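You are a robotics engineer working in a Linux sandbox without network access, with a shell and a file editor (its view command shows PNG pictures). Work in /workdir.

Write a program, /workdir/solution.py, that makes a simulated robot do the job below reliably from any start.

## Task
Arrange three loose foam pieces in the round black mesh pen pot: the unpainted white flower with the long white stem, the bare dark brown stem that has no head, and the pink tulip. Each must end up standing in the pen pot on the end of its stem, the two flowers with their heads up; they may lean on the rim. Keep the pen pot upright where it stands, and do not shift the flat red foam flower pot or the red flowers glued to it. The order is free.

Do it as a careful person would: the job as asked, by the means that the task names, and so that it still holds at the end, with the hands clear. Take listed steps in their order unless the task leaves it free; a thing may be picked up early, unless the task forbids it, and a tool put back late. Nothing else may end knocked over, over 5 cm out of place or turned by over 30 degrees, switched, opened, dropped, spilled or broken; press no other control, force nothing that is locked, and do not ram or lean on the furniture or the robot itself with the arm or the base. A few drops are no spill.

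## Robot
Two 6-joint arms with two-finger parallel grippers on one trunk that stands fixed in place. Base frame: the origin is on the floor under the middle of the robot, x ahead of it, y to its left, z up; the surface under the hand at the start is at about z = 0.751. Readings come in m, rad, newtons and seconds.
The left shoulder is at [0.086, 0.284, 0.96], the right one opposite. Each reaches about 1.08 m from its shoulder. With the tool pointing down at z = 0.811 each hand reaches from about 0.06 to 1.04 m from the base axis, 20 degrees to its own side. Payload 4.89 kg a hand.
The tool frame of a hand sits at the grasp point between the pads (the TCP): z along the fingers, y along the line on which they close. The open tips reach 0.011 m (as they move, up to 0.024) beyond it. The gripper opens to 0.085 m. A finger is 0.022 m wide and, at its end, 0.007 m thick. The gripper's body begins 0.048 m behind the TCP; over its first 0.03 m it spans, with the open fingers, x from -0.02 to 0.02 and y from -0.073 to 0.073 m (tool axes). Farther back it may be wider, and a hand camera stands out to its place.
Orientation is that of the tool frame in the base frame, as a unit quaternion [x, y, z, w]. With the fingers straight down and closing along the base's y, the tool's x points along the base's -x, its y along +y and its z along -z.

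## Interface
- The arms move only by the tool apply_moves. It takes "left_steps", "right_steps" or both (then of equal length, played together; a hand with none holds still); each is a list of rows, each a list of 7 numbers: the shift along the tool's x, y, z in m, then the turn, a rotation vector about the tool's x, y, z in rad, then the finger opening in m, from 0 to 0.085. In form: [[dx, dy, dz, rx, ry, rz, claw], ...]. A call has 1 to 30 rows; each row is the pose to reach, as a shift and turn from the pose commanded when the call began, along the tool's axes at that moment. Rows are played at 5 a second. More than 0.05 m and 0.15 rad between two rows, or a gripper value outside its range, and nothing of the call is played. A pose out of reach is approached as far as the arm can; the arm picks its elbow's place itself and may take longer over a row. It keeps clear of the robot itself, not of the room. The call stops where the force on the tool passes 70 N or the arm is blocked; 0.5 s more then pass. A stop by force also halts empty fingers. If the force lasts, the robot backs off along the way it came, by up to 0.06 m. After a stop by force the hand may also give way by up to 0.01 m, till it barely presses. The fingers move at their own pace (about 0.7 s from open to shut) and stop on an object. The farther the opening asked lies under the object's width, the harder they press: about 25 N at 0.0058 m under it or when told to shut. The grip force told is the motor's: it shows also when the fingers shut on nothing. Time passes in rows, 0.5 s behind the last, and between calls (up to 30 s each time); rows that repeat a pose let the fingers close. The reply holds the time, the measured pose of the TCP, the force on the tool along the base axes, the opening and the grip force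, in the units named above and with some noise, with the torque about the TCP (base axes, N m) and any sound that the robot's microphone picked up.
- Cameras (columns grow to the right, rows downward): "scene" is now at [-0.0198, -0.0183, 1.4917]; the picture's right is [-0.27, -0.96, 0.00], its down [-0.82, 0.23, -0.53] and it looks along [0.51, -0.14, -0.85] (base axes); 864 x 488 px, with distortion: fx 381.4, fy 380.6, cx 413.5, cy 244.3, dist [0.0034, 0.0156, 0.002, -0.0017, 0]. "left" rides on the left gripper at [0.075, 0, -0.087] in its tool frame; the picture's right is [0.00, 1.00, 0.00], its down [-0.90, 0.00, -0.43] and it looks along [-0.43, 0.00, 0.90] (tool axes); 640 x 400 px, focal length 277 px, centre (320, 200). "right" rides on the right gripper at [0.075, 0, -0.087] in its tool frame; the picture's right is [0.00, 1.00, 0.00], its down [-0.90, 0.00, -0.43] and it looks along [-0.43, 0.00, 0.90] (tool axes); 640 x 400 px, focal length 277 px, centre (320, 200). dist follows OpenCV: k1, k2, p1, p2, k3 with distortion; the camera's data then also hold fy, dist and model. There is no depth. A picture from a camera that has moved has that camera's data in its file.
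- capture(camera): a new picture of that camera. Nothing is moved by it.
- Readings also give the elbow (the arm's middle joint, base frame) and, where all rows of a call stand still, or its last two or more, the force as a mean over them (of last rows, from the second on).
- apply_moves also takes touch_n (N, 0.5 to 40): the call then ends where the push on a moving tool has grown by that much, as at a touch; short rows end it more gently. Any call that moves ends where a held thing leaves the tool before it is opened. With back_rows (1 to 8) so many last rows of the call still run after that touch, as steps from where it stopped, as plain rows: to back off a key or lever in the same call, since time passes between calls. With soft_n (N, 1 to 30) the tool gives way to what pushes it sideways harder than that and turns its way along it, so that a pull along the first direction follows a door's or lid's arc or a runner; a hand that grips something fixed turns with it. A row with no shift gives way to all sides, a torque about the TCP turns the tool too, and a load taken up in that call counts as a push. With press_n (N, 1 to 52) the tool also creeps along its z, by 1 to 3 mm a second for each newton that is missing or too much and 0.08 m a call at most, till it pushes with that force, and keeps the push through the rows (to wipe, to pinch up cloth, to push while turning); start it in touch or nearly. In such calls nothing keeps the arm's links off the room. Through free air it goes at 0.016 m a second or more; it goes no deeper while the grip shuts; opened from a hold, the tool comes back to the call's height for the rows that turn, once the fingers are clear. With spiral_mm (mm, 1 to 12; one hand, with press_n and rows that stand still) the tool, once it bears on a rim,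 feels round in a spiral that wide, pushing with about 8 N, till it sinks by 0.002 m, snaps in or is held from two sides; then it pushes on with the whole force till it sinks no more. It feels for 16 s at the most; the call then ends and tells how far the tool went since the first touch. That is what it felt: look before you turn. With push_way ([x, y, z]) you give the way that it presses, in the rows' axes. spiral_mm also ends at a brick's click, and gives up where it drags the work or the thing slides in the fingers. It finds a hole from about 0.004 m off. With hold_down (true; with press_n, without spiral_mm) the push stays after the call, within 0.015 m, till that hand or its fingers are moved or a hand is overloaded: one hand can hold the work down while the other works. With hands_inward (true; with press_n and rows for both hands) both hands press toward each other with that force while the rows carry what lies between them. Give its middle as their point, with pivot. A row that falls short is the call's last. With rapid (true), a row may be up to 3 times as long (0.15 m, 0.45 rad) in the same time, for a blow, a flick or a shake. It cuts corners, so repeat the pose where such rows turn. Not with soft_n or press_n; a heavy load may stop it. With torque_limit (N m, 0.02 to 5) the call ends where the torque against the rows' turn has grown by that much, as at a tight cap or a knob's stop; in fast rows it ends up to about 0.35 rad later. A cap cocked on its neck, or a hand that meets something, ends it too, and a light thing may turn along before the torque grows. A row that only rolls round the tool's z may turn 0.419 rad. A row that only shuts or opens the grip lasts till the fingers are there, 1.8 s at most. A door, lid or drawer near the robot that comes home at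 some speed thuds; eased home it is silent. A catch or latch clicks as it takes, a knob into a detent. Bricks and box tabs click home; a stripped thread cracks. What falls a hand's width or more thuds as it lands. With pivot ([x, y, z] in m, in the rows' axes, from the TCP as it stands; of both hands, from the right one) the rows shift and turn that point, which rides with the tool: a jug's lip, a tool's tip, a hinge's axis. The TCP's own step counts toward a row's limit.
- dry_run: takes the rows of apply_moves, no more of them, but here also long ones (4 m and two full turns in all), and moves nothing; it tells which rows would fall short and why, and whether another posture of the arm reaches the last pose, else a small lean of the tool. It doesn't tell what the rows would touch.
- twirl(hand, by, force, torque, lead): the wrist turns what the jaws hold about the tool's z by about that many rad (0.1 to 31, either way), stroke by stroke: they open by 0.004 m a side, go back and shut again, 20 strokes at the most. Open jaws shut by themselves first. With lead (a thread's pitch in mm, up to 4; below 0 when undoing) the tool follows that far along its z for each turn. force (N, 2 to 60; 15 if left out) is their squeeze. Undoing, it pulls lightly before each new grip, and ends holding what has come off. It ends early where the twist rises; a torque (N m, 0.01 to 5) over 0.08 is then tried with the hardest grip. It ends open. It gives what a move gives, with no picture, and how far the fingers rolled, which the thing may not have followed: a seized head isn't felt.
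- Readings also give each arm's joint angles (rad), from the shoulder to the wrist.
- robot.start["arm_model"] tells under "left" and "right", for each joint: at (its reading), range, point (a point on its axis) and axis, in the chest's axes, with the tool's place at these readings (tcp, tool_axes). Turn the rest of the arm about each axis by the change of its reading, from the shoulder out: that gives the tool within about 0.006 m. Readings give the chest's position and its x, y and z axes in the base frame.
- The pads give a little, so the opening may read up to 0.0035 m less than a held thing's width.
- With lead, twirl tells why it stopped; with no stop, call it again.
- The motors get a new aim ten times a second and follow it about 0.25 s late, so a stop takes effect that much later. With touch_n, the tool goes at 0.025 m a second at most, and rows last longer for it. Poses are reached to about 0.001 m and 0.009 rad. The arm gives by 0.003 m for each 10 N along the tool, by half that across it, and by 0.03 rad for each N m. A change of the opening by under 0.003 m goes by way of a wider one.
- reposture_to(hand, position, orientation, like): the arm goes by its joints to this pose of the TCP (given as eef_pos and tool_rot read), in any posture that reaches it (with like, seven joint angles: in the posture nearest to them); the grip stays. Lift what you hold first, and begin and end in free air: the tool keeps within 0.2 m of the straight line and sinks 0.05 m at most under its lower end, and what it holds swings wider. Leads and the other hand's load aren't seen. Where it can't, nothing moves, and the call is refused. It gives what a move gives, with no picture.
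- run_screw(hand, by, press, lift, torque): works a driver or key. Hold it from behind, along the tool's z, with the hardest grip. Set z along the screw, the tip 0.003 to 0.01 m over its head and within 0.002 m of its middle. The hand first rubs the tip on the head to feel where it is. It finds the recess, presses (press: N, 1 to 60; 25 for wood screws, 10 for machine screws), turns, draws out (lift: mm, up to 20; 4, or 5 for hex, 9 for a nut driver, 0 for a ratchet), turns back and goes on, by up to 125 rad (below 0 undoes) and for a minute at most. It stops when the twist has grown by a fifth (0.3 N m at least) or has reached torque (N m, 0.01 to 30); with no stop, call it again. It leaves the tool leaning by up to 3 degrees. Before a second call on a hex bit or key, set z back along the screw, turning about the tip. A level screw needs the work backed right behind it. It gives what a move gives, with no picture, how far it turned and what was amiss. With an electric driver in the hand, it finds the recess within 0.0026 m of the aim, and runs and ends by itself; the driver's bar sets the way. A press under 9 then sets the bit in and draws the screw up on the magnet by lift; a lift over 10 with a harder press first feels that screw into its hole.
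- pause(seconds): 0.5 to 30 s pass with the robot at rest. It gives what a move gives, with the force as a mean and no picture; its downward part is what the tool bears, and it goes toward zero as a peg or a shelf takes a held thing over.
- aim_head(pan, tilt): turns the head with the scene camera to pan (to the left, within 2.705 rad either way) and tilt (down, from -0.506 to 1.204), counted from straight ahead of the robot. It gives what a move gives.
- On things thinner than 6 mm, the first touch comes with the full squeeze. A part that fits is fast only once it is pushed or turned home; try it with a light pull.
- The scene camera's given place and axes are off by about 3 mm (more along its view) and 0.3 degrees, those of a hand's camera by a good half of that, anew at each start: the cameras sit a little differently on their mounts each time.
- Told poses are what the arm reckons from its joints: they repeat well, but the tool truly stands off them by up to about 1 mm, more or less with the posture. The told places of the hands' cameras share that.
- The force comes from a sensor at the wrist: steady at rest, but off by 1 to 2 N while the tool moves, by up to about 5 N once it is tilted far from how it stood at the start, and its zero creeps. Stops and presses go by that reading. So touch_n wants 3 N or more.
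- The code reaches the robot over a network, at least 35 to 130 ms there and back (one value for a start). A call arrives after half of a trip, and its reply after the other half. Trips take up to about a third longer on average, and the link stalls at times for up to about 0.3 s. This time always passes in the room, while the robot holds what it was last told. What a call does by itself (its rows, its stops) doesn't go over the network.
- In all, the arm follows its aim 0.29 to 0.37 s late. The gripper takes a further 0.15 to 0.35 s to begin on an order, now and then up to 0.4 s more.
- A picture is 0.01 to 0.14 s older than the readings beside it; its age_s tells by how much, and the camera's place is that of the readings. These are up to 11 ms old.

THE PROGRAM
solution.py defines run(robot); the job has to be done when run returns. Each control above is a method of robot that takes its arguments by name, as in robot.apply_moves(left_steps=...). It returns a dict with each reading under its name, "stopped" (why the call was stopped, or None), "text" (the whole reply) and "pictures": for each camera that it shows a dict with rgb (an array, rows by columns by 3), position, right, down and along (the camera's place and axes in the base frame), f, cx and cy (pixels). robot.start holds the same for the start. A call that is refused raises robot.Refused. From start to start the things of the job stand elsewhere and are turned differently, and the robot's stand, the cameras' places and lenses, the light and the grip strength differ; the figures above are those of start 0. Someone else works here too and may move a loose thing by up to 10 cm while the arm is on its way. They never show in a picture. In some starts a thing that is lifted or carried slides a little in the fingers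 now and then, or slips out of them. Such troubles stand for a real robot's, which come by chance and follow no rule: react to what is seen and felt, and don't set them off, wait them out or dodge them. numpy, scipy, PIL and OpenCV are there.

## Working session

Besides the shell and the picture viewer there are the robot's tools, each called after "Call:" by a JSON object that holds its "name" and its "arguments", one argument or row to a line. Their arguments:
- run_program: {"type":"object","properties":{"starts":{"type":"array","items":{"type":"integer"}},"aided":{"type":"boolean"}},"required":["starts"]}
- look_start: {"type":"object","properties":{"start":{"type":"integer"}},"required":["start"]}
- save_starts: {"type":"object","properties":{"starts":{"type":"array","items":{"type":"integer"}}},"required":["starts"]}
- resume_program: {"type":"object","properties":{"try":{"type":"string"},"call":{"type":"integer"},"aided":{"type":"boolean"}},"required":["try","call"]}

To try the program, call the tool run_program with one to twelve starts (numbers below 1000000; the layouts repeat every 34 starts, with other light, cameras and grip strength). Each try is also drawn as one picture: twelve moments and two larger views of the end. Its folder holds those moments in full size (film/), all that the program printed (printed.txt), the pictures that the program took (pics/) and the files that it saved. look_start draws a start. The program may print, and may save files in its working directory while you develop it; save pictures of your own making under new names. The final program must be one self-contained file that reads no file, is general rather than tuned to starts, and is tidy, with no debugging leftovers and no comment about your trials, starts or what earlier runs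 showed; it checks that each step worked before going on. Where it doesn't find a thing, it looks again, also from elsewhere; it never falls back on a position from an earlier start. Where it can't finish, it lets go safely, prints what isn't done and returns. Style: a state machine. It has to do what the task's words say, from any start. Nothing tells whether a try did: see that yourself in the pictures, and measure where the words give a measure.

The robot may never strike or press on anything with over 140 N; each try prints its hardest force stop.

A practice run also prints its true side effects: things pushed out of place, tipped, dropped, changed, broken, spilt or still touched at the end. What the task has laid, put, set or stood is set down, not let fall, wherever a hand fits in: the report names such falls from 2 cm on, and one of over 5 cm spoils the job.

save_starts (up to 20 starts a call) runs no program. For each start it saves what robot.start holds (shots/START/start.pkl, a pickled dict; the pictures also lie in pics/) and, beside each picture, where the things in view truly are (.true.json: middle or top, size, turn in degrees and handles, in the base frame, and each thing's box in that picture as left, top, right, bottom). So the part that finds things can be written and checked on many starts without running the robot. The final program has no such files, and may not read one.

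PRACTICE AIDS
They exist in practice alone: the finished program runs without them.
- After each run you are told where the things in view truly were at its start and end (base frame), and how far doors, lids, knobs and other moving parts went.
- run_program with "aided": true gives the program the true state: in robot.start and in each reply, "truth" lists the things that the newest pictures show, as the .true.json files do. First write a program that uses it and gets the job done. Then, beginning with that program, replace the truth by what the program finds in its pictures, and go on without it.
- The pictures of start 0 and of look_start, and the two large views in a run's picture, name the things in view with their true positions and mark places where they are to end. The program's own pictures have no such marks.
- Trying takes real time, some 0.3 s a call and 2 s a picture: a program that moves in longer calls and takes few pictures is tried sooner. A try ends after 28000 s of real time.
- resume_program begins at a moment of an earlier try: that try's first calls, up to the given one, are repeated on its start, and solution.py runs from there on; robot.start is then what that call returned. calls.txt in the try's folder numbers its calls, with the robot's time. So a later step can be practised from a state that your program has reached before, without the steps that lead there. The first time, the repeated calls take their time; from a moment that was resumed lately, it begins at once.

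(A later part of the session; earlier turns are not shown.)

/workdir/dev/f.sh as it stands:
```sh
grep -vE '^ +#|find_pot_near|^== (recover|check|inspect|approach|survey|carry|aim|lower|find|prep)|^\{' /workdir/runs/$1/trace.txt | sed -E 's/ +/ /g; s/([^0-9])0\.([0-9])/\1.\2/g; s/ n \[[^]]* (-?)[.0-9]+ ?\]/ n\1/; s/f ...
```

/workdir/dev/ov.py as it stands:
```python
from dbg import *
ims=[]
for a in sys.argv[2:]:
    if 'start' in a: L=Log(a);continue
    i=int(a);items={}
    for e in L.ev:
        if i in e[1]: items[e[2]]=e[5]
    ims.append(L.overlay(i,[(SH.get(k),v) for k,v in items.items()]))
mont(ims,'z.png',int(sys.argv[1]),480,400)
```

Call:
{"name": "run_program", "arguments": {
  "starts": [220,233,18,22,25,31],
  "aided": true
}}

```text
start 220: the program ran to its end; ended at 702 s after 238 calls; force stops 0; side effects: none; picture: runs/027_start220/film.png
truly, at the start (base frame, m): unpainted foam flower middle [0.375, -0.004, 0.756], turned -88.0 degrees; pen pot top [0.448, 0.129, 0.754], turned -86.0 degrees; foam stem middle [0.363, 0.484, 0.755], turned -108.0 degrees; foam tulip middle [0.648, 0.004, 0.799], turned 89.0 degrees; foam offcut middle [0.629, 0.351, 0.819], turned 96.0 degrees; foam flower middle [0.756, 0.033, 0.791], turned 90.0 degrees; foam flower middle [0.759, -0.046, 0.791], turned 90.0 degrees; foam bar middle [0.681, 0.428, 0.795], turned 29.0 degrees; foam offcut middle [0.642, 0.417, 0.786], turned 65.0 degrees; foam offcut middle [0.728, 0.357, 0.828], turned 121.0 degrees; foam offcut middle [0.654, 0.328, 0.81], turned 144.0 degrees; foam scrap middle [0.69, 0.407, 0.793], turned 102.0 degrees; pen pot middle [0.448, 0.129, 0.799], turned -86.0 degrees; foam flower middle [0.761, -0.124, 0.791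], turned 90.0 degrees; foam flower middle [0.785, 0.084, 0.791], turned 90.0 degrees; foam offcut middle [0.73, 0.338, 0.806], turned 101.0 degrees
truly, at the end (base frame, m): unpainted foam flower middle [0.376, 0.147, 0.894], turned -20.0 degrees; pen pot top [0.448, 0.129, 0.754], turned -86.0 degrees; foam stem middle [0.421, 0.104, 0.851], turned 23.0 degrees; foam tulip middle [0.528, 0.095, 0.893], turned -11.0 degrees
truly, parts that move: wooden box lid turns from 0 (shut) to 100 (open) degrees: -0 at the start, -0 to -0 on the way, -0 at the end
CARRY (brown stem): injected drop
GRIP (pink tulip): it slipped out of the fingers
APPROACH (pink tulip): it has been moved
GRIP (pink tulip): injected drop
INSPECT (white flower): a closer look does not show it there
INSPECT (white flower): a closer look does not show it there
CARRY (white flower): injected drop
All three pieces stand in the pen pot.

start 233: the program ran to its end; ended at 639 s after 214 calls; force stops 0; side effects: leaf blank tipped; leaf was pushed out of place; foam bit was pushed out of place; foam bit was pushed out of place; leaf blank was pushed out of place; foam sliver was pushed out of place; picture: runs/027_start233/film.png
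truly, at the start (base frame, m): unpainted foam flower middle [0.361, -0.111, 0.755], turned 131.0 degrees; pen pot top [0.465, 0.178, 0.754], turned -149.0 degrees; foam stem middle [0.348, 0.349, 0.755], turned 48.0 degrees; foam tulip middle [0.648, 0.004, 0.799], turned 89.0 degrees; foam offcut middle [0.629, 0.351, 0.819], turned 96.0 degrees; foam flower middle [0.759, -0.046, 0.791], turned 90.0 degrees; foam flower middle [0.761, -0.124, 0.791], turned 90.0 degrees; foam offcut middle [0.728, 0.357, 0.828], turned 121.0 degrees; foam offcut middle [0.654, 0.328, 0.81], turned 144.0 degrees; foam flower middle [0.756, 0.033, 0.791], turned 90.0 degrees; foam bar middle [0.681, 0.428, 0.795], turned 29.0 degrees; foam offcut middle [0.642, 0.417, 0.786], turned 65.0 degrees; foam scrap middle [0.69, 0.407, 0.793], turned 102.0 degrees; foam offcut middle [0.672, 0.228, 0.823], turned 94.0 degrees; foam offcut middle [0.73, 0.338, 0.806], turned 101.0 degrees; foam offcut middle [0.742, 0.348, 0.79], turned 55.0 degrees
truly, at the end (base frame, m): unpainted foam flower middle [0.525, 0.135, 0.89], turned 135.0 degrees; pen pot top [0.464, 0.178, 0.754], turned -150.0 degrees; foam stem middle [0.433, 0.196, 0.847], turned 151.0 degrees; foam tulip middle [0.401, 0.232, 0.896], turned 152.0 degrees
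truly, parts that move: wooden box lid turns from 0 (shut) to 100 (open) degrees: -0 at the start, -0 to -0 on the way, -0 at the end
CARRY (brown stem): injected drop
CARRY (pink tulip): injected drop
VERIFY (pink tulip): it is not seen standing in the pot
CARRY (white flower): injected drop
All three pieces stand in the pen pot.

start 18: the program ran to its end; ended at 666 s after 222 calls; force stops 0; side effects: pink flower was dropped, not set down; white flower was dropped, not set down; picture: runs/027_start18/film.png
truly, at the start (base frame, m): unpainted foam flower middle [0.403, -0.43, 0.755], turned 4.0 degrees; foam stem middle [0.372, 0.232, 0.755], turned -142.0 degrees; foam tulip middle [0.698, -0.096, 0.799], turned 89.0 degrees; foam offcut middle [0.679, 0.251, 0.819], turned 96.0 degrees; foam offcut middle [0.704, 0.228, 0.81], turned 144.0 degrees; foam offcut middle [0.778, 0.257, 0.828], turned 121.0 degrees; foam offcut middle [0.722, 0.128, 0.823], turned 94.0 degrees; foam offcut middle [0.78, 0.238, 0.806], turned 101.0 degrees; foam offcut middle [0.731, 0.122, 0.806], turned 67.0 degrees; foam offcut middle [0.678, 0.133, 0.789], turned 2.0 degrees; foam scrap middle [0.74, 0.307, 0.793], turned 102.0 degrees; foam bar middle [0.731, 0.328, 0.795], turned 29.0 degrees; foam offcut middle [0.692, 0.317, 0.786], turned 65.0 degrees; foam offcut middle [0.792, 0.248, 0.79], turned 55.0 degrees; foam leaf middle [0.806, 0.16, 0.786], turned 177.0 degrees; unpainted foam leaf middle [0.86, 0.148, 0.8], turned 15.0 degrees
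truly, at the end (base frame, m): unpainted foam flower middle [0.265, 0.001, 0.891], turned 39.0 degrees; pen pot top [0.326, 0.045, 0.754], turned 54.0 degrees; foam stem middle [0.362, 0.052, 0.846], turned -169.0 degrees; foam tulip middle [0.247, 0.024, 0.897], turned -136.0 degrees
truly, parts that move: wooden box lid turns from 0 (shut) to 100 (open) degrees: -0 at the start, -0 to -0 on the way, -0 at the end
GRIP (brown stem): injected drop
APPROACH (brown stem): it has been moved
CARRY (pink tulip): injected drop
VERIFY (pink tulip): it is not seen standing in the pot
LOWER (pink tulip): the pen pot has moved
CARRY (white flower): injected drop
All three pieces stand in the pen pot.

start 22: the program ran to its end; ended at 566 s after 216 calls; force stops 0; side effects: none; picture: runs/027_start22/film.png
truly, at the start (base frame, m): unpainted foam flower middle [0.367, -0.243, 0.755], turned 28.0 degrees; pen pot top [0.514, 0.221, 0.754], turned -92.0 degrees; foam stem middle [0.326, 0.299, 0.755], turned 78.0 degrees; foam tulip middle [0.698, -0.046, 0.799], turned 89.0 degrees; foam offcut middle [0.679, 0.301, 0.819], turned 96.0 degrees; foam offcut middle [0.704, 0.278, 0.81], turned 144.0 degrees; foam offcut middle [0.778, 0.307, 0.828], turned 121.0 degrees; foam offcut middle [0.692, 0.367, 0.786], turned 65.0 degrees; foam bar middle [0.731, 0.378, 0.795], turned 29.0 degrees; foam scrap middle [0.74, 0.357, 0.793], turned 102.0 degrees; foam offcut middle [0.722, 0.178, 0.823], turned 94.0 degrees; foam offcut middle [0.78, 0.288, 0.806], turned 101.0 degrees; pen pot middle [0.514, 0.221, 0.799], turned -92.0 degrees; foam offcut middle [0.678, 0.183, 0.789], turned 2.0 degrees; foam offcut middle [0.792, 0.298, 0.79],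 turned 55.0 degrees; foam offcut middle [0.731, 0.172, 0.806], turned 67.0 degrees
truly, at the end (base frame, m): unpainted foam flower middle [0.457, 0.17, 0.89], turned 40.0 degrees; pen pot top [0.513, 0.22, 0.754], turned -93.0 degrees; foam stem middle [0.54, 0.245, 0.849], turned -156.0 degrees; foam tulip middle [0.44, 0.174, 0.891], turned -141.0 degrees
truly, parts that move: wooden box lid turns from 0 (shut) to 100 (open) degrees: -0 at the start, -0 to -0 on the way, -0 at the end
CARRY (brown stem): injected drop
LOWER (brown stem): it has slid in the fingers
CARRY (pink tulip): injected drop
GRIP (white flower): injected drop
LOWER (white flower): it has slid in the fingers
All three pieces stand in the pen pot.

start 25: the program ran to its end; ended at 943 s after 238 calls; force stops 0; side effects: white flower was dropped, not set down; pink flower was dropped, not set down; spare stem was dropped, not set down; picture: runs/027_start25/film.png
truly, at the start (base frame, m): unpainted foam flower middle [0.35, -0.362, 0.755], turned -172.0 degrees; pen pot top [0.501, 0.1, 0.754], turned -98.0 degrees; foam stem middle [0.418, 0.299, 0.755], turned -121.0 degrees; foam tulip middle [0.698, -0.046, 0.799], turned 89.0 degrees; pen pot middle [0.501, 0.1, 0.799], turned -98.0 degrees; foam offcut middle [0.679, 0.301, 0.819], turned 96.0 degrees; foam offcut middle [0.722, 0.178, 0.823], turned 94.0 degrees; foam offcut middle [0.678, 0.183, 0.789], turned 2.0 degrees; foam offcut middle [0.704, 0.278, 0.81], turned 144.0 degrees; foam flower middle [0.811, -0.174, 0.791], turned 90.0 degrees; foam offcut middle [0.731, 0.172, 0.806], turned 67.0 degrees; wooden box lid middle [0.7, -0.476, 0.819], turned to -0.0 degrees (shut 0.0,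 open 100.0); foam flower middle [0.854, -0.213, 0.791], turned 90.0 degrees; foam flower middle [0.809, -0.096, 0.791], turned 90.0 degrees; foam offcut middle [0.778, 0.307, 0.828], turned 121.0 degrees; foam offcut middle [0.692, 0.367, 0.786], turned 65.0 degrees
truly, at the end (base frame, m): unpainted foam flower middle [0.427, 0.089, 0.889], turned 16.0 degrees; pen pot top [0.501, 0.1, 0.754], turned -98.0 degrees; foam stem middle [0.536, 0.109, 0.846], turned 16.0 degrees; foam tulip middle [0.779, 0.159, 0.819], turned -43.0 degrees
truly, parts that move: wooden box lid turns from 0 (shut) to 100 (open) degrees: -0 at the start, -0 to -0 on the way, -0 at the end
CARRY (brown stem): injected drop
CARRY (pink tulip): injected drop
VERIFY (pink tulip): it is not seen standing in the pot
INSPECT (pink tulip): a closer look does not show it there
INSPECT (pink tulip): a closer look does not show it there
INSPECT (pink tulip): a closer look does not show it there
SEARCH (pink tulip): it is not to be seen on the table
VERIFY (pink tulip): it is not seen standing in the pot
CARRY (white flower): injected drop
Not done. Not seen standing in the pen pot: pink tulip.

start 31: the program ran to its end; ended at 468 s after 164 calls; force stops 0; side effects: none; picture: runs/027_start31/film.png
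truly, at the start (base frame, m): unpainted foam flower middle [0.452, -0.034, 0.755], turned 174.0 degrees; foam stem middle [0.396, 0.446, 0.755], turned 33.0 degrees; foam tulip middle [0.648, -0.046, 0.799], turned 89.0 degrees; foam offcut middle [0.629, 0.301, 0.819], turned 96.0 degrees; foam offcut middle [0.642, 0.367, 0.786], turned 65.0 degrees; foam bar middle [0.681, 0.378, 0.795], turned 29.0 degrees; foam scrap middle [0.69, 0.357, 0.793], turned 102.0 degrees; foam offcut middle [0.654, 0.278, 0.81], turned 144.0 degrees; foam offcut middle [0.728, 0.307, 0.828], turned 121.0 degrees; foam flower middle [0.759, -0.096, 0.791], turned 90.0 degrees; foam flower middle [0.761, -0.174, 0.791], turned 90.0 degrees; foam sheet offcut middle [0.624, 0.531, 0.766], turned 102.0 degrees; foam flower middle [0.756, -0.017, 0.791], turned 90.0 degrees; foam offcut middle [0.73, 0.288, 0.806], turned 101.0 degrees; foam offcut middle [0.742, 0.298, 0.79], turned 55.0 degrees; hot glue stick middle [0.794, 0.381, 0.785], turned 121.0 degrees
truly, at the end (base frame, m): unpainted foam flower middle [0.251, -0.051, 0.9], turned 105.0 degrees; pen pot top [0.283, 0.007, 0.754], turned 162.0 degrees; foam stem middle [0.256, -0.009, 0.851], turned -140.0 degrees; foam tulip middle [0.364, 0.036, 0.891], turned 26.0 degrees
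truly, parts that move: wooden box lid turns from 0 (shut) to 100 (open) degrees: -0 at the start, -0 to -0 on the way, -0 at the end
CARRY (brown stem): injected drop
GRIP (pink tulip): injected drop
CARRY (white flower): injected drop
All three pieces stand in the pen pot.
```

```bash
cd /workdir/dev; export OMP_NUM_THREADS=1; for s in 233 25; do bash f.sh 027_start$s | grep -A22 "DROP pink" | grep -E "DROP|lying.*pink|plan|INSP" | cut -c1-150 | head -9; done; grep -A8 "== grip" ../runs/027_start233/trace.txt | grep -A8 "== grip" | sed -n '31,38p' | sed -E 's/ +/ /g; s/q \[[^]]*\]//' | cut -c1-100
```

```text
INJECTED DROP pink tulip 24 24 [ .486 .154 1.057 -.002 -.005 1. ]
 lying [111] pink tulip .51 at [.746 .116 .807] ax [ .97 .22 -.09] n ERR [-5. 1.7 2.3] [[.71, .69, .43, .29]] 14.9s
 lying [113, 115] pink tulip .54 at [.75 .114 .806] ax [ .97 .23 -.09] n ERR [-.6 .1 1. ] [[.0, .58, .46, .22], [.5, .78, .66, .49]] 12.2s
 plan left tilt .25 A1 st -.018 score 21.5 way 168 lean at [.404 .221 .915]
 plan left tilt .27 A1 st -.018 score 22.9 way 155 lean at [.412 .224 .915]
INJECTED DROP pink tulip 23 23 [ .524 .078 1.057 .001 -.001 1. ]
 lying [104] pink tulip .36 at [.849 .146 .779] ax [ .95 -.28 -.1 ] n ERR [ 69.8 -13.2 -39.8] [[.34, .34, .37, .28]] 14.7s
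 lying [106, 108] pink tulip .28 at [.772 .131 .851] ax [ .96 -.22 -.15] n ERR [ -7.2 -28.4 32.1] [[nan, .08, .21, .11], [nan, .3, .51, .41]] 10.0s
!! INSPECT (pink tulip): a closer look does not show it there
 lying [111] pink tulip .31 at [.866 .185 .758] ax [ .82 -.51 .24] n- ERR [ 87.3 25.7 -60.7] [[.96, .28, .82, .72]] 15.8s
 lying [112] pink tulip .30 at [.839 .178 .782] ax [ .84 -.5 .21] n- ERR [ 60.3 18.8 -37.1] [[.94, .26, .82, .72]] 15.9s
 lying [114] pink tulip .00 None 6.3s
 lying [117] pink tulip .00 None 6.3s
 lying [119] pink tulip .37 at [.857 .172 .77 ] ax [ .83 -.5 .22] n- ERR [ 78.2 12.8 -48.8] [[.03, .61, .71, .53]] 7.4s
== grip t=392.0 cpu=170
 #121 l 9 [0.7303, 0.131, 0.8285] o 0.0308 0.1 F [-0.4, -0.1, -1.1]  
 #122 l 3 [0.7304, 0.131, 0.8285] o 0.0168 6.5 F [-0.1, -0.4, -1.2]  
 #123 l 3 [0.7303, 0.131, 0.8285] o 0.0168 12.7 F [-0.3, 0.0, -0.9]  
 #124 l 3 [0.7304, 0.131, 0.8285] o 0.0168 16.9 F [-0.2, -0.1, -1.0]  
 #125 l 10 [0.7293, 0.1303, 0.9324] o 0.0168 17.0 F [-0.2, -0.1, -1.6]  
== carry t=402.5 cpu=170
 #126 l 22 [0.5769, 0.1817, 0.9931] o 0.0168 17.2 F [1.0, -0.8, -2.4]  
```

```bash
cd /workdir/dev; export OMP_NUM_THREADS=1; python3 ov.py 3 027_start25 104 106 108
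```

```text
(no output)
```

View /workdir/dev/z.png

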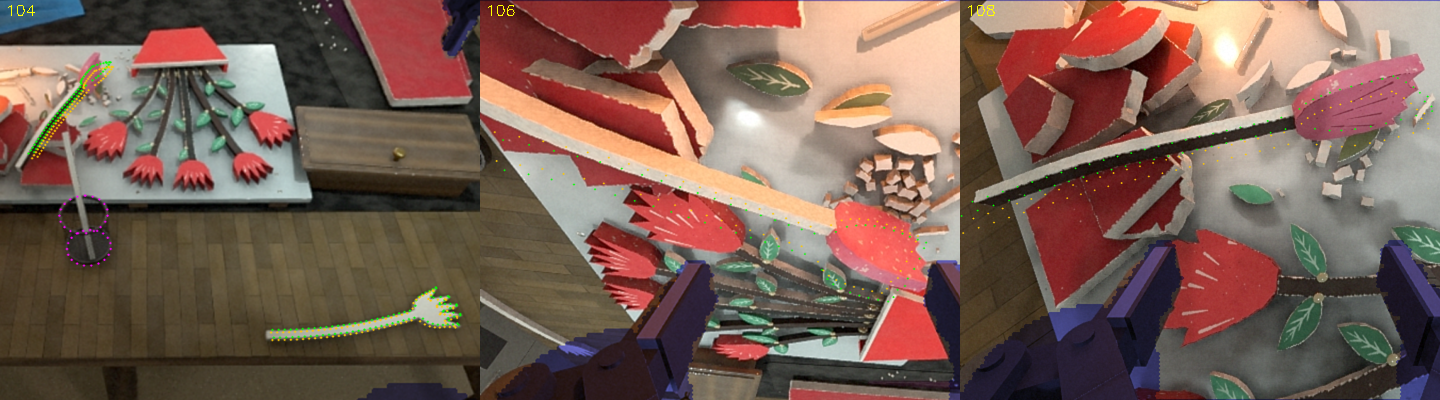

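Call:
{"name": "run_program", "arguments": {
  "starts": [254,222,224,226,227,229,230,231,235,266,267,288]
}}

```text
start 254: the program ran to its end; ended at 382 s after 141 calls; force stops 0; side effects: none; picture: runs/028_start254/film.png
truly, at the start (base frame, m): unpainted foam flower middle [0.375, -0.004, 0.756], turned -88.0 degrees; pen pot top [0.448, 0.129, 0.754], turned -86.0 degrees; foam stem middle [0.363, 0.484, 0.755], turned -108.0 degrees; foam tulip middle [0.648, 0.004, 0.799], turned 89.0 degrees; foam offcut middle [0.629, 0.351, 0.819], turned 96.0 degrees; foam offcut middle [0.654, 0.328, 0.81], turned 144.0 degrees; foam flower middle [0.759, -0.046, 0.791], turned 90.0 degrees; foam offcut middle [0.628, 0.233, 0.789], turned 2.0 degrees; foam offcut middle [0.672, 0.228, 0.823], turned 94.0 degrees; foam offcut middle [0.642, 0.417, 0.786], turned 65.0 degrees; foam flower middle [0.761, -0.124, 0.791], turned 90.0 degrees; foam flower middle [0.756, 0.033, 0.791], turned 90.0 degrees; foam offcut middle [0.728, 0.357, 0.828], turned 121.0 degrees; foam bar middle [0.681, 0.428, 0.795], turned 29.0 degrees; foam scrap middle [0.69, 0.407, 0.793], turned 102.0 degrees; foam offcut middle [0.681, 0.222, 0.806], turned 67.0 degrees
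truly, at the end (base frame, m): unpainted foam flower middle [0.382, 0.119, 0.897], turned 52.0 degrees; pen pot top [0.447, 0.128, 0.754], turned -87.0 degrees; foam stem middle [0.479, 0.145, 0.846], turned -161.0 degrees; foam tulip middle [0.53, 0.15, 0.891], turned 18.0 degrees
truly, parts that move: wooden box lid turns from 0 (shut) to 100 (open) degrees: -0 at the start, -0 to -0 on the way, -0 at the end
APPROACH (brown stem): it has been moved
All three pieces stand in the pen pot.

start 222: the program ran to its end; ended at 373 s after 127 calls; force stops 0; side effects: none; picture: runs/028_start222/film.png
truly, at the start (base frame, m): unpainted foam flower middle [0.403, -0.43, 0.755], turned 4.0 degrees; foam stem middle [0.372, 0.232, 0.755], turned -142.0 degrees; foam tulip middle [0.698, -0.096, 0.799], turned 89.0 degrees; foam offcut middle [0.722, 0.128, 0.823], turned 94.0 degrees; wooden box lid middle [0.7, -0.526, 0.819], turned to -0.0 degrees (shut 0.0, open 100.0); foam flower middle [0.854, -0.263, 0.791], turned 90.0 degrees; foam flower middle [0.811, -0.224, 0.791], turned 90.0 degrees; foam offcut middle [0.679, 0.251, 0.819], turned 96.0 degrees; foam offcut middle [0.678, 0.133, 0.789], turned 2.0 degrees; foam offcut middle [0.731, 0.122, 0.806], turned 67.0 degrees; foam offcut middle [0.704, 0.228, 0.81], turned 144.0 degrees; wooden box middle [0.7, -0.526, 0.781], turned 85.0 degrees; foam flower middle [0.809, -0.146, 0.791], turned 90.0 degrees; foam offcut middle [0.778, 0.257, 0.828], turned 121.0 degrees; pen pot middle [0.326, 0.045, 0.799], turned 54.0 degrees; foam offcut middle [0.78, 0.238, 0.806], turned 101.0 degrees
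truly, at the end (base frame, m): unpainted foam flower middle [0.254, 0.029, 0.896], turned 26.0 degrees; pen pot top [0.325, 0.045, 0.754], turned 54.0 degrees; foam stem middle [0.361, 0.039, 0.847], turned 160.0 degrees; foam tulip middle [0.404, 0.01, 0.891], turned -21.0 degrees
truly, parts that move: wooden box lid turns from 0 (shut) to 100 (open) degrees: -0 at the start, -0 to -0 on the way, -0 at the end
All three pieces stand in the pen pot.

start 224: the program ran to its end; ended at 317 s after 121 calls; force stops 0; side effects: none; picture: runs/028_start224/film.png
truly, at the start (base frame, m): unpainted foam flower middle [0.432, -0.408, 0.755], turned -7.0 degrees; pen pot top [0.435, 0.204, 0.754], turned -50.0 degrees; foam stem middle [0.376, 0.47, 0.755], turned 10.0 degrees; foam tulip middle [0.648, -0.046, 0.799], turned 89.0 degrees; foam offcut middle [0.629, 0.301, 0.819], turned 96.0 degrees; foam offcut middle [0.654, 0.278, 0.81], turned 144.0 degrees; foam flower middle [0.759, -0.096, 0.791], turned 90.0 degrees; foam flower middle [0.761, -0.174, 0.791], turned 90.0 degrees; foam flower middle [0.756, -0.017, 0.791], turned 90.0 degrees; foam offcut middle [0.672, 0.178, 0.823], turned 94.0 degrees; foam offcut middle [0.642, 0.367, 0.786], turned 65.0 degrees; pen pot middle [0.435, 0.204, 0.799], turned -50.0 degrees; foam offcut middle [0.728, 0.307, 0.828], turned 121.0 degrees; foam offcut middle [0.628, 0.183, 0.789], turned 2.0 degrees; foam bar middle [0.681, 0.378, 0.795], turned 29.0 degrees; foam scrap middle [0.69, 0.357, 0.793], turned 102.0 degrees
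truly, at the end (base frame, m): unpainted foam flower middle [0.363, 0.2, 0.896], turned 25.0 degrees; pen pot top [0.435, 0.204, 0.754], turned -50.0 degrees; foam stem middle [0.401, 0.217, 0.847], turned 155.0 degrees; foam tulip middle [0.365, 0.253, 0.894], turned 146.0 degrees
truly, parts that move: wooden box lid turns from 0 (shut) to 100 (open) degrees: -0 at the start, -0 to -0 on the way, -0 at the end
All three pieces stand in the pen pot.

start 226: the program ran to its end; ended at 322 s after 118 calls; force stops 0; side effects: none; picture: runs/028_start226/film.png
truly, at the start (base frame, m): unpainted foam flower middle [0.367, -0.243, 0.755], turned 28.0 degrees; pen pot top [0.514, 0.221, 0.754], turned -92.0 degrees; foam stem middle [0.326, 0.299, 0.755], turned 78.0 degrees; foam tulip middle [0.698, -0.046, 0.799], turned 89.0 degrees; foam offcut middle [0.679, 0.301, 0.819], turned 96.0 degrees; foam offcut middle [0.692, 0.367, 0.786], turned 65.0 degrees; foam bar middle [0.731, 0.378, 0.795], turned 29.0 degrees; foam offcut middle [0.704, 0.278, 0.81], turned 144.0 degrees; foam scrap middle [0.74, 0.357, 0.793], turned 102.0 degrees; foam offcut middle [0.778, 0.307, 0.828], turned 121.0 degrees; foam flower middle [0.809, -0.096, 0.791], turned 90.0 degrees; foam sheet offcut middle [0.674, 0.531, 0.766], turned 102.0 degrees; foam flower middle [0.811, -0.174, 0.791], turned 90.0 degrees; foam flower middle [0.806, -0.017, 0.791], turned 90.0 degrees; pen pot middle [0.514, 0.221, 0.799], turned -92.0 degrees; foam offcut middle [0.78, 0.288, 0.806], turned 101.0 degrees
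truly, at the end (base frame, m): unpainted foam flower middle [0.45, 0.228, 0.897], turned 51.0 degrees; pen pot top [0.514, 0.222, 0.754], turned -92.0 degrees; foam stem middle [0.55, 0.228, 0.847], turned -176.0 degrees; foam tulip middle [0.596, 0.201, 0.896], turned -8.0 degrees
truly, parts that move: wooden box lid turns from 0 (shut) to 100 (open) degrees: -0 at the start, -0 to -0 on the way, -0 at the end
All three pieces stand in the pen pot.

start 227: the program ran to its end; ended at 349 s after 126 calls; force stops 0; side effects: none; picture: runs/028_start227/film.png
truly, at the start (base frame, m): unpainted foam flower middle [0.42, -0.381, 0.755], turned 63.0 degrees; foam stem middle [0.439, 0.408, 0.755], turned 94.0 degrees; foam tulip middle [0.698, -0.096, 0.799], turned 89.0 degrees; foam offcut middle [0.679, 0.251, 0.819], turned 96.0 degrees; foam offcut middle [0.704, 0.228, 0.81], turned 144.0 degrees; foam offcut middle [0.778, 0.257, 0.828], turned 121.0 degrees; foam offcut middle [0.722, 0.128, 0.823], turned 94.0 degrees; foam offcut middle [0.78, 0.238, 0.806], turned 101.0 degrees; foam scrap middle [0.74, 0.307, 0.793], turned 102.0 degrees; foam offcut middle [0.731, 0.122, 0.806], turned 67.0 degrees; foam bar middle [0.731, 0.328, 0.795], turned 29.0 degrees; foam offcut middle [0.692, 0.317, 0.786], turned 65.0 degrees; foam offcut middle [0.678, 0.133, 0.789], turned 2.0 degrees; foam offcut middle [0.792, 0.248, 0.79], turned 55.0 degrees; wooden box lid middle [0.7, -0.526, 0.819], turned to -0.0 degrees (shut 0.0, open 100.0); foam leaf middle [0.806, 0.16, 0.786], turned 177.0 degrees
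truly, at the end (base frame, m): unpainted foam flower middle [0.328, -0.048, 0.896], turned 32.0 degrees; pen pot top [0.381, -0.001, 0.754], turned -174.0 degrees; foam stem middle [0.351, -0.022, 0.847], turned -155.0 degrees; foam tulip middle [0.297, -0.032, 0.892], turned -158.0 degrees
truly, parts that move: wooden box lid turns from 0 (shut) to 100 (open) degrees: -0 at the start, -0 to -0 on the way, -0 at the end
All three pieces stand in the pen pot.

start 229: the program ran to its end; ended at 392 s after 128 calls; force stops 0; side effects: none; picture: runs/028_start229/film.png
truly, at the start (base frame, m): unpainted foam flower middle [0.35, -0.362, 0.755], turned -172.0 degrees; pen pot top [0.501, 0.1, 0.754], turned -98.0 degrees; foam stem middle [0.418, 0.299, 0.755], turned -121.0 degrees; foam tulip middle [0.698, -0.046, 0.799], turned 89.0 degrees; foam offcut middle [0.679, 0.301, 0.819], turned 96.0 degrees; foam offcut middle [0.722, 0.178, 0.823], turned 94.0 degrees; foam offcut middle [0.704, 0.278, 0.81], turned 144.0 degrees; foam offcut middle [0.778, 0.307, 0.828], turned 121.0 degrees; foam offcut middle [0.731, 0.172, 0.806], turned 67.0 degrees; foam offcut middle [0.678, 0.183, 0.789], turned 2.0 degrees; foam offcut middle [0.78, 0.288, 0.806], turned 101.0 degrees; foam flower middle [0.811, -0.174, 0.791], turned 90.0 degrees; foam scrap middle [0.74, 0.357, 0.793], turned 102.0 degrees; foam offcut middle [0.692, 0.367, 0.786], turned 65.0 degrees; foam offcut middle [0.792, 0.298, 0.79], turned 55.0 degrees; foam bar middle [0.731, 0.378, 0.795], turned 29.0 degrees
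truly, at the end (base frame, m): unpainted foam flower middle [0.429, 0.098, 0.893], turned 11.0 degrees; pen pot top [0.501, 0.1, 0.754], turned -98.0 degrees; foam stem middle [0.538, 0.099, 0.847], turned -170.0 degrees; foam tulip middle [0.586, 0.115, 0.891], turned 7.0 degrees
truly, parts that move: wooden box lid turns from 0 (shut) to 100 (open) degrees: -0 at the start, -0 to -0 on the way, -0 at the end
All three pieces stand in the pen pot.

start 230: the program ran to its end; ended at 352 s after 133 calls; force stops 0; side effects: none; picture: runs/028_start230/film.png
truly, at the start (base frame, m): unpainted foam flower middle [0.403, -0.216, 0.755], turned 114.0 degrees; foam stem middle [0.453, 0.402, 0.755], turned 61.0 degrees; foam tulip middle [0.698, -0.046, 0.799], turned 89.0 degrees; foam offcut middle [0.679, 0.301, 0.819], turned 96.0 degrees; foam bar middle [0.731, 0.378, 0.795], turned 29.0 degrees; foam offcut middle [0.692, 0.367, 0.786], turned 65.0 degrees; foam scrap middle [0.74, 0.357, 0.793], turned 102.0 degrees; foam offcut middle [0.778, 0.307, 0.828], turned 121.0 degrees; foam offcut middle [0.704, 0.278, 0.81], turned 144.0 degrees; foam offcut middle [0.78, 0.288, 0.806], turned 101.0 degrees; foam sheet offcut middle [0.674, 0.531, 0.766], turned 102.0 degrees; foam offcut middle [0.792, 0.298, 0.79], turned 55.0 degrees; foam flower middle [0.811, -0.174, 0.791], turned 90.0 degrees; hot glue stick middle [0.844, 0.381, 0.785], turned 121.0 degrees; foam sheet offcut middle [0.738, 0.592, 0.758], turned 50.0 degrees; candle stub middle [0.881, 0.357, 0.801], turned 90.0 degrees
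truly, at the end (base frame, m): unpainted foam flower middle [0.34, 0.0, 0.893], turned 44.0 degrees; pen pot top [0.38, 0.061, 0.754], turned 47.0 degrees; foam stem middle [0.406, 0.086, 0.847], turned 35.0 degrees; foam tulip middle [0.454, 0.104, 0.891], turned 32.0 degrees
truly, parts that move: wooden box lid turns from 0 (shut) to 100 (open) degrees: -0 at the start, -0 to -0 on the way, -0 at the end
APPROACH (brown stem): it has been moved
All three pieces stand in the pen pot.

start 231: the program ran to its end; ended at 348 s after 127 calls; force stops 0; side effects: none; picture: runs/028_start231/film.png
truly, at the start (base frame, m): unpainted foam flower middle [0.438, -0.192, 0.755], turned -160.0 degrees; foam stem middle [0.349, 0.367, 0.755], turned -167.0 degrees; foam tulip middle [0.648, 0.004, 0.799], turned 89.0 degrees; foam flower middle [0.761, -0.124, 0.791], turned 90.0 degrees; foam flower middle [0.804, -0.163, 0.791], turned 90.0 degrees; foam offcut middle [0.629, 0.351, 0.819], turned 96.0 degrees; foam offcut middle [0.654, 0.328, 0.81], turned 144.0 degrees; foam flower middle [0.759, -0.046, 0.791], turned 90.0 degrees; foam offcut middle [0.672, 0.228, 0.823], turned 94.0 degrees; foam offcut middle [0.728, 0.357, 0.828], turned 121.0 degrees; foam offcut middle [0.628, 0.233, 0.789], turned 2.0 degrees; foam offcut middle [0.681, 0.222, 0.806], turned 67.0 degrees; wooden box lid middle [0.65, -0.426, 0.819], turned to -0.0 degrees (shut 0.0, open 100.0); foam offcut middle [0.642, 0.417, 0.786], turned 65.0 degrees; foam offcut middle [0.73, 0.338, 0.806], turned 101.0 degrees; foam flower middle [0.756, 0.033, 0.791], turned 90.0 degrees
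truly, at the end (base frame, m): unpainted foam flower middle [0.231, 0.136, 0.901], turned 39.0 degrees; pen pot top [0.29, 0.126, 0.754], turned -85.0 degrees; foam stem middle [0.326, 0.116, 0.848], turned -180.0 degrees; foam tulip middle [0.228, 0.163, 0.902], turned 93.0 degrees
truly, parts that move: wooden box lid turns from 0 (shut) to 100 (open) degrees: -0 at the start, -0 to -0 on the way, -0 at the end
AIM (pink tulip): it has swivelled in the fingers
All three pieces stand in the pen pot.

start 235: the program ran to its end; ended at 350 s after 126 calls; force stops 0; side effects: none; picture: runs/028_start235/film.png
truly, at the start (base frame, m): unpainted foam flower middle [0.452, -0.034, 0.755], turned 174.0 degrees; pen pot top [0.283, 0.007, 0.754], turned 162.0 degrees; foam stem middle [0.396, 0.446, 0.755], turned 33.0 degrees; foam tulip middle [0.648, -0.046, 0.799], turned 89.0 degrees; foam flower middle [0.759, -0.096, 0.791], turned 90.0 degrees; foam flower middle [0.761, -0.174, 0.791], turned 90.0 degrees; foam flower middle [0.756, -0.017, 0.791], turned 90.0 degrees; foam flower middle [0.804, -0.213, 0.791], turned 90.0 degrees; foam offcut middle [0.629, 0.301, 0.819], turned 96.0 degrees; foam flower middle [0.785, 0.034, 0.791], turned 90.0 degrees; foam offcut middle [0.654, 0.278, 0.81], turned 144.0 degrees; foam offcut middle [0.642, 0.367, 0.786], turned 65.0 degrees; foam bar middle [0.681, 0.378, 0.795], turned 29.0 degrees; foam offcut middle [0.728, 0.307, 0.828], turned 121.0 degrees; foam scrap middle [0.69, 0.357, 0.793], turned 102.0 degrees; foam offcut middle [0.672, 0.178, 0.823], turned 94.0 degrees
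truly, at the end (base frame, m): unpainted foam flower middle [0.219, -0.003, 0.897], turned 64.0 degrees; foam stem middle [0.313, 0.029, 0.847], turned 27.0 degrees; foam tulip middle [0.363, 0.04, 0.891], turned 27.0 degrees
All three pieces stand in the pen pot.

start 266: the program ran to its end; ended at 628 s after 168 calls; force stops 0; side effects: none; picture: runs/028_start266/film.png
truly, at the start (base frame, m): unpainted foam flower middle [0.418, -0.119, 0.756], turned -81.0 degrees; pen pot top [0.524, 0.108, 0.754], turned -121.0 degrees; foam stem middle [0.429, 0.485, 0.755], turned 16.0 degrees; foam tulip middle [0.698, -0.046, 0.799], turned 89.0 degrees; foam offcut middle [0.679, 0.301, 0.819], turned 96.0 degrees; foam offcut middle [0.778, 0.307, 0.828], turned 121.0 degrees; foam offcut middle [0.704, 0.278, 0.81], turned 144.0 degrees; foam bar middle [0.731, 0.378, 0.795], turned 29.0 degrees; foam offcut middle [0.692, 0.367, 0.786], turned 65.0 degrees; foam scrap middle [0.74, 0.357, 0.793], turned 102.0 degrees; foam flower middle [0.811, -0.174, 0.791], turned 90.0 degrees; foam flower middle [0.809, -0.096, 0.791], turned 90.0 degrees; foam offcut middle [0.78, 0.288, 0.806], turned 101.0 degrees; foam offcut middle [0.792, 0.298, 0.79], turned 55.0 degrees; foam offcut middle [0.722, 0.178, 0.823], turned 94.0 degrees; foam flower middle [0.806, -0.017, 0.791], turned 90.0 degrees
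truly, at the end (base frame, m): unpainted foam flower middle [0.59, 0.138, 0.894], turned -156.0 degrees; pen pot top [0.524, 0.108, 0.754], turned -121.0 degrees; foam stem middle [0.488, 0.114, 0.846], turned 173.0 degrees; foam tulip middle [0.606, 0.092, 0.895], turned -6.0 degrees
truly, parts that move: lighter child lock slides from 0 (shut) to 6 (open) mm: -0 at the start, -0 to -0 on the way, -0 at the end; wooden box lid turns from 0 (shut) to 100 (open) degrees: -0 at the start, -0 to -0 on the way, -0 at the end
VERIFY (white flower): it is not seen standing in the pot
SEARCH (white flower): it is not to be seen on the table
All three pieces stand in the pen pot.

start 267: the program ran to its end; ended at 361 s after 130 calls; force stops 0; side effects: none; picture: runs/028_start267/film.png
truly, at the start (base frame, m): unpainted foam flower middle [0.361, -0.111, 0.755], turned 131.0 degrees; pen pot top [0.465, 0.178, 0.754], turned -149.0 degrees; foam stem middle [0.348, 0.349, 0.755], turned 48.0 degrees; foam tulip middle [0.648, 0.004, 0.799], turned 89.0 degrees; foam offcut middle [0.629, 0.351, 0.819], turned 96.0 degrees; foam offcut middle [0.654, 0.328, 0.81], turned 144.0 degrees; foam offcut middle [0.642, 0.417, 0.786], turned 65.0 degrees; foam offcut middle [0.728, 0.357, 0.828], turned 121.0 degrees; foam offcut middle [0.672, 0.228, 0.823], turned 94.0 degrees; foam bar middle [0.681, 0.428, 0.795], turned 29.0 degrees; foam scrap middle [0.69, 0.407, 0.793], turned 102.0 degrees; foam offcut middle [0.628, 0.233, 0.789], turned 2.0 degrees; foam offcut middle [0.73, 0.338, 0.806], turned 101.0 degrees; foam offcut middle [0.681, 0.222, 0.806], turned 67.0 degrees; foam offcut middle [0.742, 0.348, 0.79], turned 55.0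 degrees; pen pot middle [0.465, 0.178, 0.799], turned -149.0 degrees
truly, at the end (base frame, m): unpainted foam flower middle [0.405, 0.136, 0.891], turned 30.0 degrees; pen pot top [0.465, 0.178, 0.754], turned -149.0 degrees; foam stem middle [0.49, 0.205, 0.848], turned 33.0 degrees; foam tulip middle [0.542, 0.221, 0.892], turned 28.0 degrees
truly, parts that move: wooden box lid turns from 0 (shut) to 100 (open) degrees: -0 at the start, -0 to -0 on the way, -0 at the end
All three pieces stand in the pen pot.

start 288: the program ran to its end; ended at 390 s after 143 calls; force stops 0; side effects: none; picture: runs/028_start288/film.png
truly, at the start (base frame, m): unpainted foam flower middle [0.375, -0.004, 0.756], turned -88.0 degrees; pen pot top [0.448, 0.129, 0.754], turned -86.0 degrees; foam stem middle [0.363, 0.484, 0.755], turned -108.0 degrees; foam tulip middle [0.648, 0.004, 0.799], turned 89.0 degrees; foam flower middle [0.759, -0.046, 0.791], turned 90.0 degrees; foam flower middle [0.756, 0.033, 0.791], turned 90.0 degrees; foam offcut middle [0.629, 0.351, 0.819], turned 96.0 degrees; foam flower middle [0.761, -0.124, 0.791], turned 90.0 degrees; pen pot middle [0.448, 0.129, 0.799], turned -86.0 degrees; foam offcut middle [0.642, 0.417, 0.786], turned 65.0 degrees; foam flower middle [0.785, 0.084, 0.791], turned 90.0 degrees; foam offcut middle [0.654, 0.328, 0.81], turned 144.0 degrees; foam bar middle [0.681, 0.428, 0.795], turned 29.0 degrees; foam scrap middle [0.69, 0.407, 0.793], turned 102.0 degrees; foam offcut middle [0.728, 0.357, 0.828], turned 121.0 degrees; foam offcut middle [0.672, 0.228, 0.823], turned 94.0 degrees
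truly, at the end (base frame, m): unpainted foam flower middle [0.388, 0.089, 0.898], turned 48.0 degrees; pen pot top [0.447, 0.129, 0.754], turned -87.0 degrees; foam stem middle [0.483, 0.13, 0.847], turned 170.0 degrees; foam tulip middle [0.53, 0.109, 0.891], turned -12.0 degrees
truly, parts that move: wooden box lid turns from 0 (shut) to 100 (open) degrees: -0 at the start, -0 to -0 on the way, -0 at the end
APPROACH (brown stem): it has been moved
All three pieces stand in the pen pot.
```

```bash
cd /workdir; cp solution.py dev/sol_028.py; ls; ls dev; cat dev/build.sh; wc dev/p*.py
```

```text
dev
pics
runs
shots
solution.py
start0
a.txt
b.txt
base0.py
build.sh
case_10_8.pkl
case_1_19.pkl
case_4_8.pkl
case_5_1.pkl
case_5_11.pkl
case_5_13.pkl
case_5_15.pkl
case_5_17.pkl
case_5_19.pkl
case_5_21.pkl
case_5_23.pkl
case_5_29.pkl
case_5_3.pkl
case_5_5.pkl
case_5_7.pkl
case_5_9.pkl
case_7_25.pkl
case_8_8.pkl
dbg.py
e.py
ed.py
end.py
exp_head.py
f.sh
held.py
m0.png
m12.png
m18.png
m24.png
m30.png
m6.png
mont.py
o1.txt
o2.txt
o_0.txt
o_1.txt
o_2.txt
o_3.txt
o_4.txt
o_5.txt
ov.py
p1_base.py
p2_vision.py
p3_arms.py
p4_old.txt
p4_plan.py
p5_job.py
pots.pkl
r1.pkl
r2.pkl
resume.sh
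rows.pkl
shapes0.py
sol_012.py
sol_013.py
sol_016.py
sol_017.py
sol_020.py
sol_028.py
sw.py
t1.py
t10.py
t11.py
t12.py
t13.py
t14.py
t15.py
t16.py
t17.py
t18.py
t19.py
t2.py
t20.py
t21.py
t22.py
t23.py
t24.py
t25.py
t26.py
t27.py
t28.py
t29.py
t3.py
t30.py
t31.py
t32.py
t33.py
t34.py
t35.py
t36.py
t37.py
t38.py
t39.py
t4.py
t40.py
t41.py
t42.py
t43.py
t5.py
t6.py
t7.py
t8.py
t9.py
trace.txt
tracing.txt
util.py
z.png
z2.png
cd /workdir/dev; cat p[1-5]_*.py > ../solution.py; [ "$1" = final ] || cat tracing.txt >> ../solution.py; python3 -c "import sys;sys.dont_write_bytecode=True;sys.path.insert(0,'..');import solution"; wc -l ../solution.py
  276  1547 12118 dev/p1_base.py
  439  2798 21731 dev/p2_vision.py
  165  1053  8597 dev/p3_arms.py
  385  2459 20507 dev/p4_plan.py
  429  2020 19982 dev/p5_job.py
 1694  9877 82935 total
```

```bash
cd /workdir/dev; cat f.sh; bash f.sh 028_start266 | tail -60
```

```text
grep -vE '^ +#|find_pot_near|^== (recover|check|inspect|approach|survey|carry|aim|lower|find|prep)|^\{' /workdir/runs/$1/trace.txt | sed -E 's/ +/ /g; s/([^0-9])0\.([0-9])/\1.\2/g; s/ n \[[^]]* (-?)[.0-9]+ ?\]/ n\1/; s/find_//' | cut -c1-175
 plan left tilt .60 A0 st .06 score 25.7 way 182 lean at [.486 .109 .849]
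== grip t=58.2 cpu=27
 fit_held [27, 29, 30] brown stem foot moved [ -2.9 -11.4 1.3] gain .59>.87 at [.51 .107 .993] ax [-.09 .11 .99] n- [[.95, nan, .86, .7], [.91, nan, .96, .94], [nan, nan, .8, 
 plan left tilt .67 A0 st .06 score 25.6 way 174 lean at [.484 .113 .848]
 fit_held [32, 33] brown stem foot moved [-.8 .5 .1] gain .95>.95 at [.513 .11 .993] ax [-.12 .04 .99] n [[.89, nan, .96, .95], [nan, nan, .81, .75]] 1.7s
 fit_held [35, 36] brown stem foot moved [-.4 .3 -.6] gain .90>.95 at [.512 .109 .881] ax [-.12 .04 .99] n [[nan, .96, .94, .89], [nan, nan, .76, .65]] 2.1s
== release t=99.9 cpu=35
== verify t=104.9 cpu=35
 standing [41, 43] brown stem .63 at [.484 .114 .844] ax [-.62 .08 .78] n [[nan, .5, .78, .4], [nan, .16, .84, .72]] foot [29. -2. 8.] 3.8s
 lying [48] pink tulip .63 at [ .697 -.046 .795] ax [-1. .02 .04] n [[.51, .88, .66, .46]] 2.1s
 lying [48] white flower .86 at [ .419 -.119 .755] ax [ .99 .17 -0. ] n [[.84, .77, .98, .98]] 1.4s
 lying [50, 52] white flower .63 at [ .419 -.118 .755] ax [ .99 .16 -0. ] n [[.37, .58, .82, .7], [.98, .64, .91, .88]] 2.3s
 lying [55, 57] pink tulip .59 at [ .697 -.048 .8 ] ax [-1. .04 .03] n [[.61, .91, .74, .35], [.44, .93, .45, .32]] 5.6s
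 at [ .697 -.047 .8 ] ax [-1. .04 .03] n [.35 nan .25 .12]
 at [ .696 -.046 .797] ax [-1. .03 .05] n [.21 nan .45 .13]
 plan right tilt .60 A0 st -.018 score 22.4 way 16 lean at [.593 .111 .914]
== grip t=170.7 cpu=54
 fit_held [70, 72, 73] pink tulip foot moved [-1.2 -7. -1.8] gain .79>.88 at [.55 .091 1.055] ax [.01 .04 1. ] n [[.94, nan, .86, .81], [.96, nan, .78, .72], [nan, nan, .78, .
 plan right tilt .56 A0 st -.018 score 23.3 way 8 lean at [.596 .095 .913]
 fit_held [75, 76] pink tulip foot moved [-.5 -.3 .4] gain .81>.84 at [.554 .091 1.057] ax [0. 0. 1.] n [[.93, nan, .82, .76], [nan, nan, .79, .7]] 1.4s
 fit_held [78, 79] pink tulip foot moved [-.5 3.2 .9] gain .67>.87 at [.554 .087 .947] ax [ 0. -.04 1. ] n- [[nan, nan, .87, .73], [nan, nan, .77, .57]] 1.8s
== release t=208.7 cpu=61
== verify t=213.7 cpu=61
 standing [84, 86] pink tulip .67 at [.609 .095 .898] ax [ .48 -.04 .88] n- [[nan, .67, .57, .2], [nan, .42, .79, .52]] foot [-25. -7. 9.] 4.7s
 standing [84, 86] brown stem .82 at [.486 .114 .843] ax [-.63 .07 .78] n [[nan, .4, .79, .5], [nan, .8, .9, .67]] foot [29. -2. 7.] 2.9s
 lying [90] white flower .86 at [ .42 -.119 .755] ax [.99 .17 0. ] n [[.84, .79, .98, .98]] 1.8s
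 lying [92, 94] white flower .57 at [ .417 -.119 .755] ax [ .99 .16 -0. ] n [[.99, .52, .93, .9], [.48, .57, .78, .63]] 2.8s
 at [ .418 -.119 .755] ax [ .99 .16 -0. ] n [.74 .77 .93 .89]
 at [ .418 -.119 .755] ax [.99 .17 0. ] n [ nan nan .97 .95]
 plan left tilt .45 A0 st .03 score 23.9 way -3 lean at [.589 .125 .905]
== grip t=259.3 cpu=75
 fit_held [107, 109, 110] white flower foot moved [-8.3 2.2 -.3] gain .40>.86 at [.547 .127 1.047] ax [ .12 -.02 .99] n [[.97, nan, .83, .68], [.84, nan, .65, .53], [nan, nan,
 plan left tilt .44 A0 st .03 score 21.7 way 6 lean at [.579 .135 .908]
 fit_held [112, 113] white flower foot moved [ .8 .1 -1.8] gain .63>.72 at [.544 .131 1.046] ax [.08 .01 1. ] n- [[.83, nan, .69, .62], [nan, nan, .65, .46]] 2.1s
 fit_held [115, 116] white flower foot moved [ .3 1.5 -1.8] gain .52>.63 at [.544 .132 .935] ax [.07 .01 1. ] n- [[nan, .32, .71, .66], [nan, nan, .72, .59]] 3.1s
== release t=301.6 cpu=84
== verify t=306.6 cpu=84
 standing [121, 123] pink tulip .53 at [.605 .093 .898] ax [ .49 -.03 .87] n [[nan, .67, .26, .0], [nan, .76, .69, .31]] foot [-25. -8. 10.] 8.7s
 standing [121, 123] white flower .34 at [.589 .138 .893] ax [.51 .09 .86] n [[nan, .32, .25, .0], [nan, .25, .7, .4]] foot [-24. 12. 6.] 17.8s
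 standing [121, 123] brown stem .60 at [.483 .115 .843] ax [-.61 .08 .79] n- [[nan, .46, .73, .31], [nan, nan, .84, .49]] foot [29. -2. 7.] 3.9s
 standing [126, 128] white flower .41 at [.59 .141 .896] ax [.51 .09 .85] n [[nan, .26, .76, .65], [nan, .34, .38, .16]] foot [-25. 13. 9.] 18.7s
 standing [132, 134] white flower .37 at [.59 .139 .896] ax [.51 .08 .85] n [[nan, .22, .57, .32], [nan, .0, .75, .59]] foot [-26. 13. 9.] 18.1s
!! VERIFY (white flower): it is not seen standing in the pot
 lying [136] white flower .19 at [ .6 -.416 .775] ax [ .12 .99 -.05] n- [[.26, .32, .49, .2]] 17.6s
== search t=404.0 cpu=170
 lying [137] white flower .19 at [ .601 -.416 .775] ax [ .11 .99 -.04] n- [[.23, .32, .5, .21]] 17.7s
 lying [139] white flower .12 at [ .609 -.397 .806] ax [.05 1. .05] n- [[.66, .2, .36, .12]] 9.6s
 lying [141] white flower .14 at [ .615 -.172 .817] ax [-0. -.98 .18] n [[.67, .14, .62, .37]] 9.4s
 lying [143] white flower .11 at [ .612 -.163 .799] ax [-.01 -1. .09] n [[.47, .14, .52, .25]] 9.5s
 lying [146] white flower .10 at [.604 .253 .807] ax [.02 1. .02] n- [[.0, .28, .42, .13]] 9.7s
 lying [150] white flower .17 at [.53 .07 .793] ax [.95 .3 .02] n- [[.38, .21, .54, .28]] 9.4s
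 lying [152] white flower .24 at [.544 .179 .815] ax [ .5 .86 -.12] n [[.21, .38, .49, .3]] 10.2s
 lying [154] white flower .11 at [.401 .121 .755] ax [ .99 -.11 -0. ] n [[.0, .25, .55, .17]] 10.3s
 lying [156] white flower .12 at [.588 .285 .813] ax [ .1 .99 -.12] n- [[nan, .31, .51, .17]] 10.5s
!! SEARCH (white flower): it is not to be seen on the table
== verify t=566.1 cpu=267
 standing [160, 162] white flower .30 at [.452 .119 .88 ] ax [-.57 .05 .82] n- [[nan, nan, .78, .46], [nan, .13, .67, .52]] foot [32. -1. -1.] 17.6s
 standing [165, 167] white flower .48 at [.591 .139 .894] ax [.51 .09 .85] n [[nan, .32, .5, .19], [nan, .37, .81, .45]] foot [-25. 12. 7.] 22.5s
== finish t=628.3 cpu=308
!! All three pieces stand in the pen pot.
```

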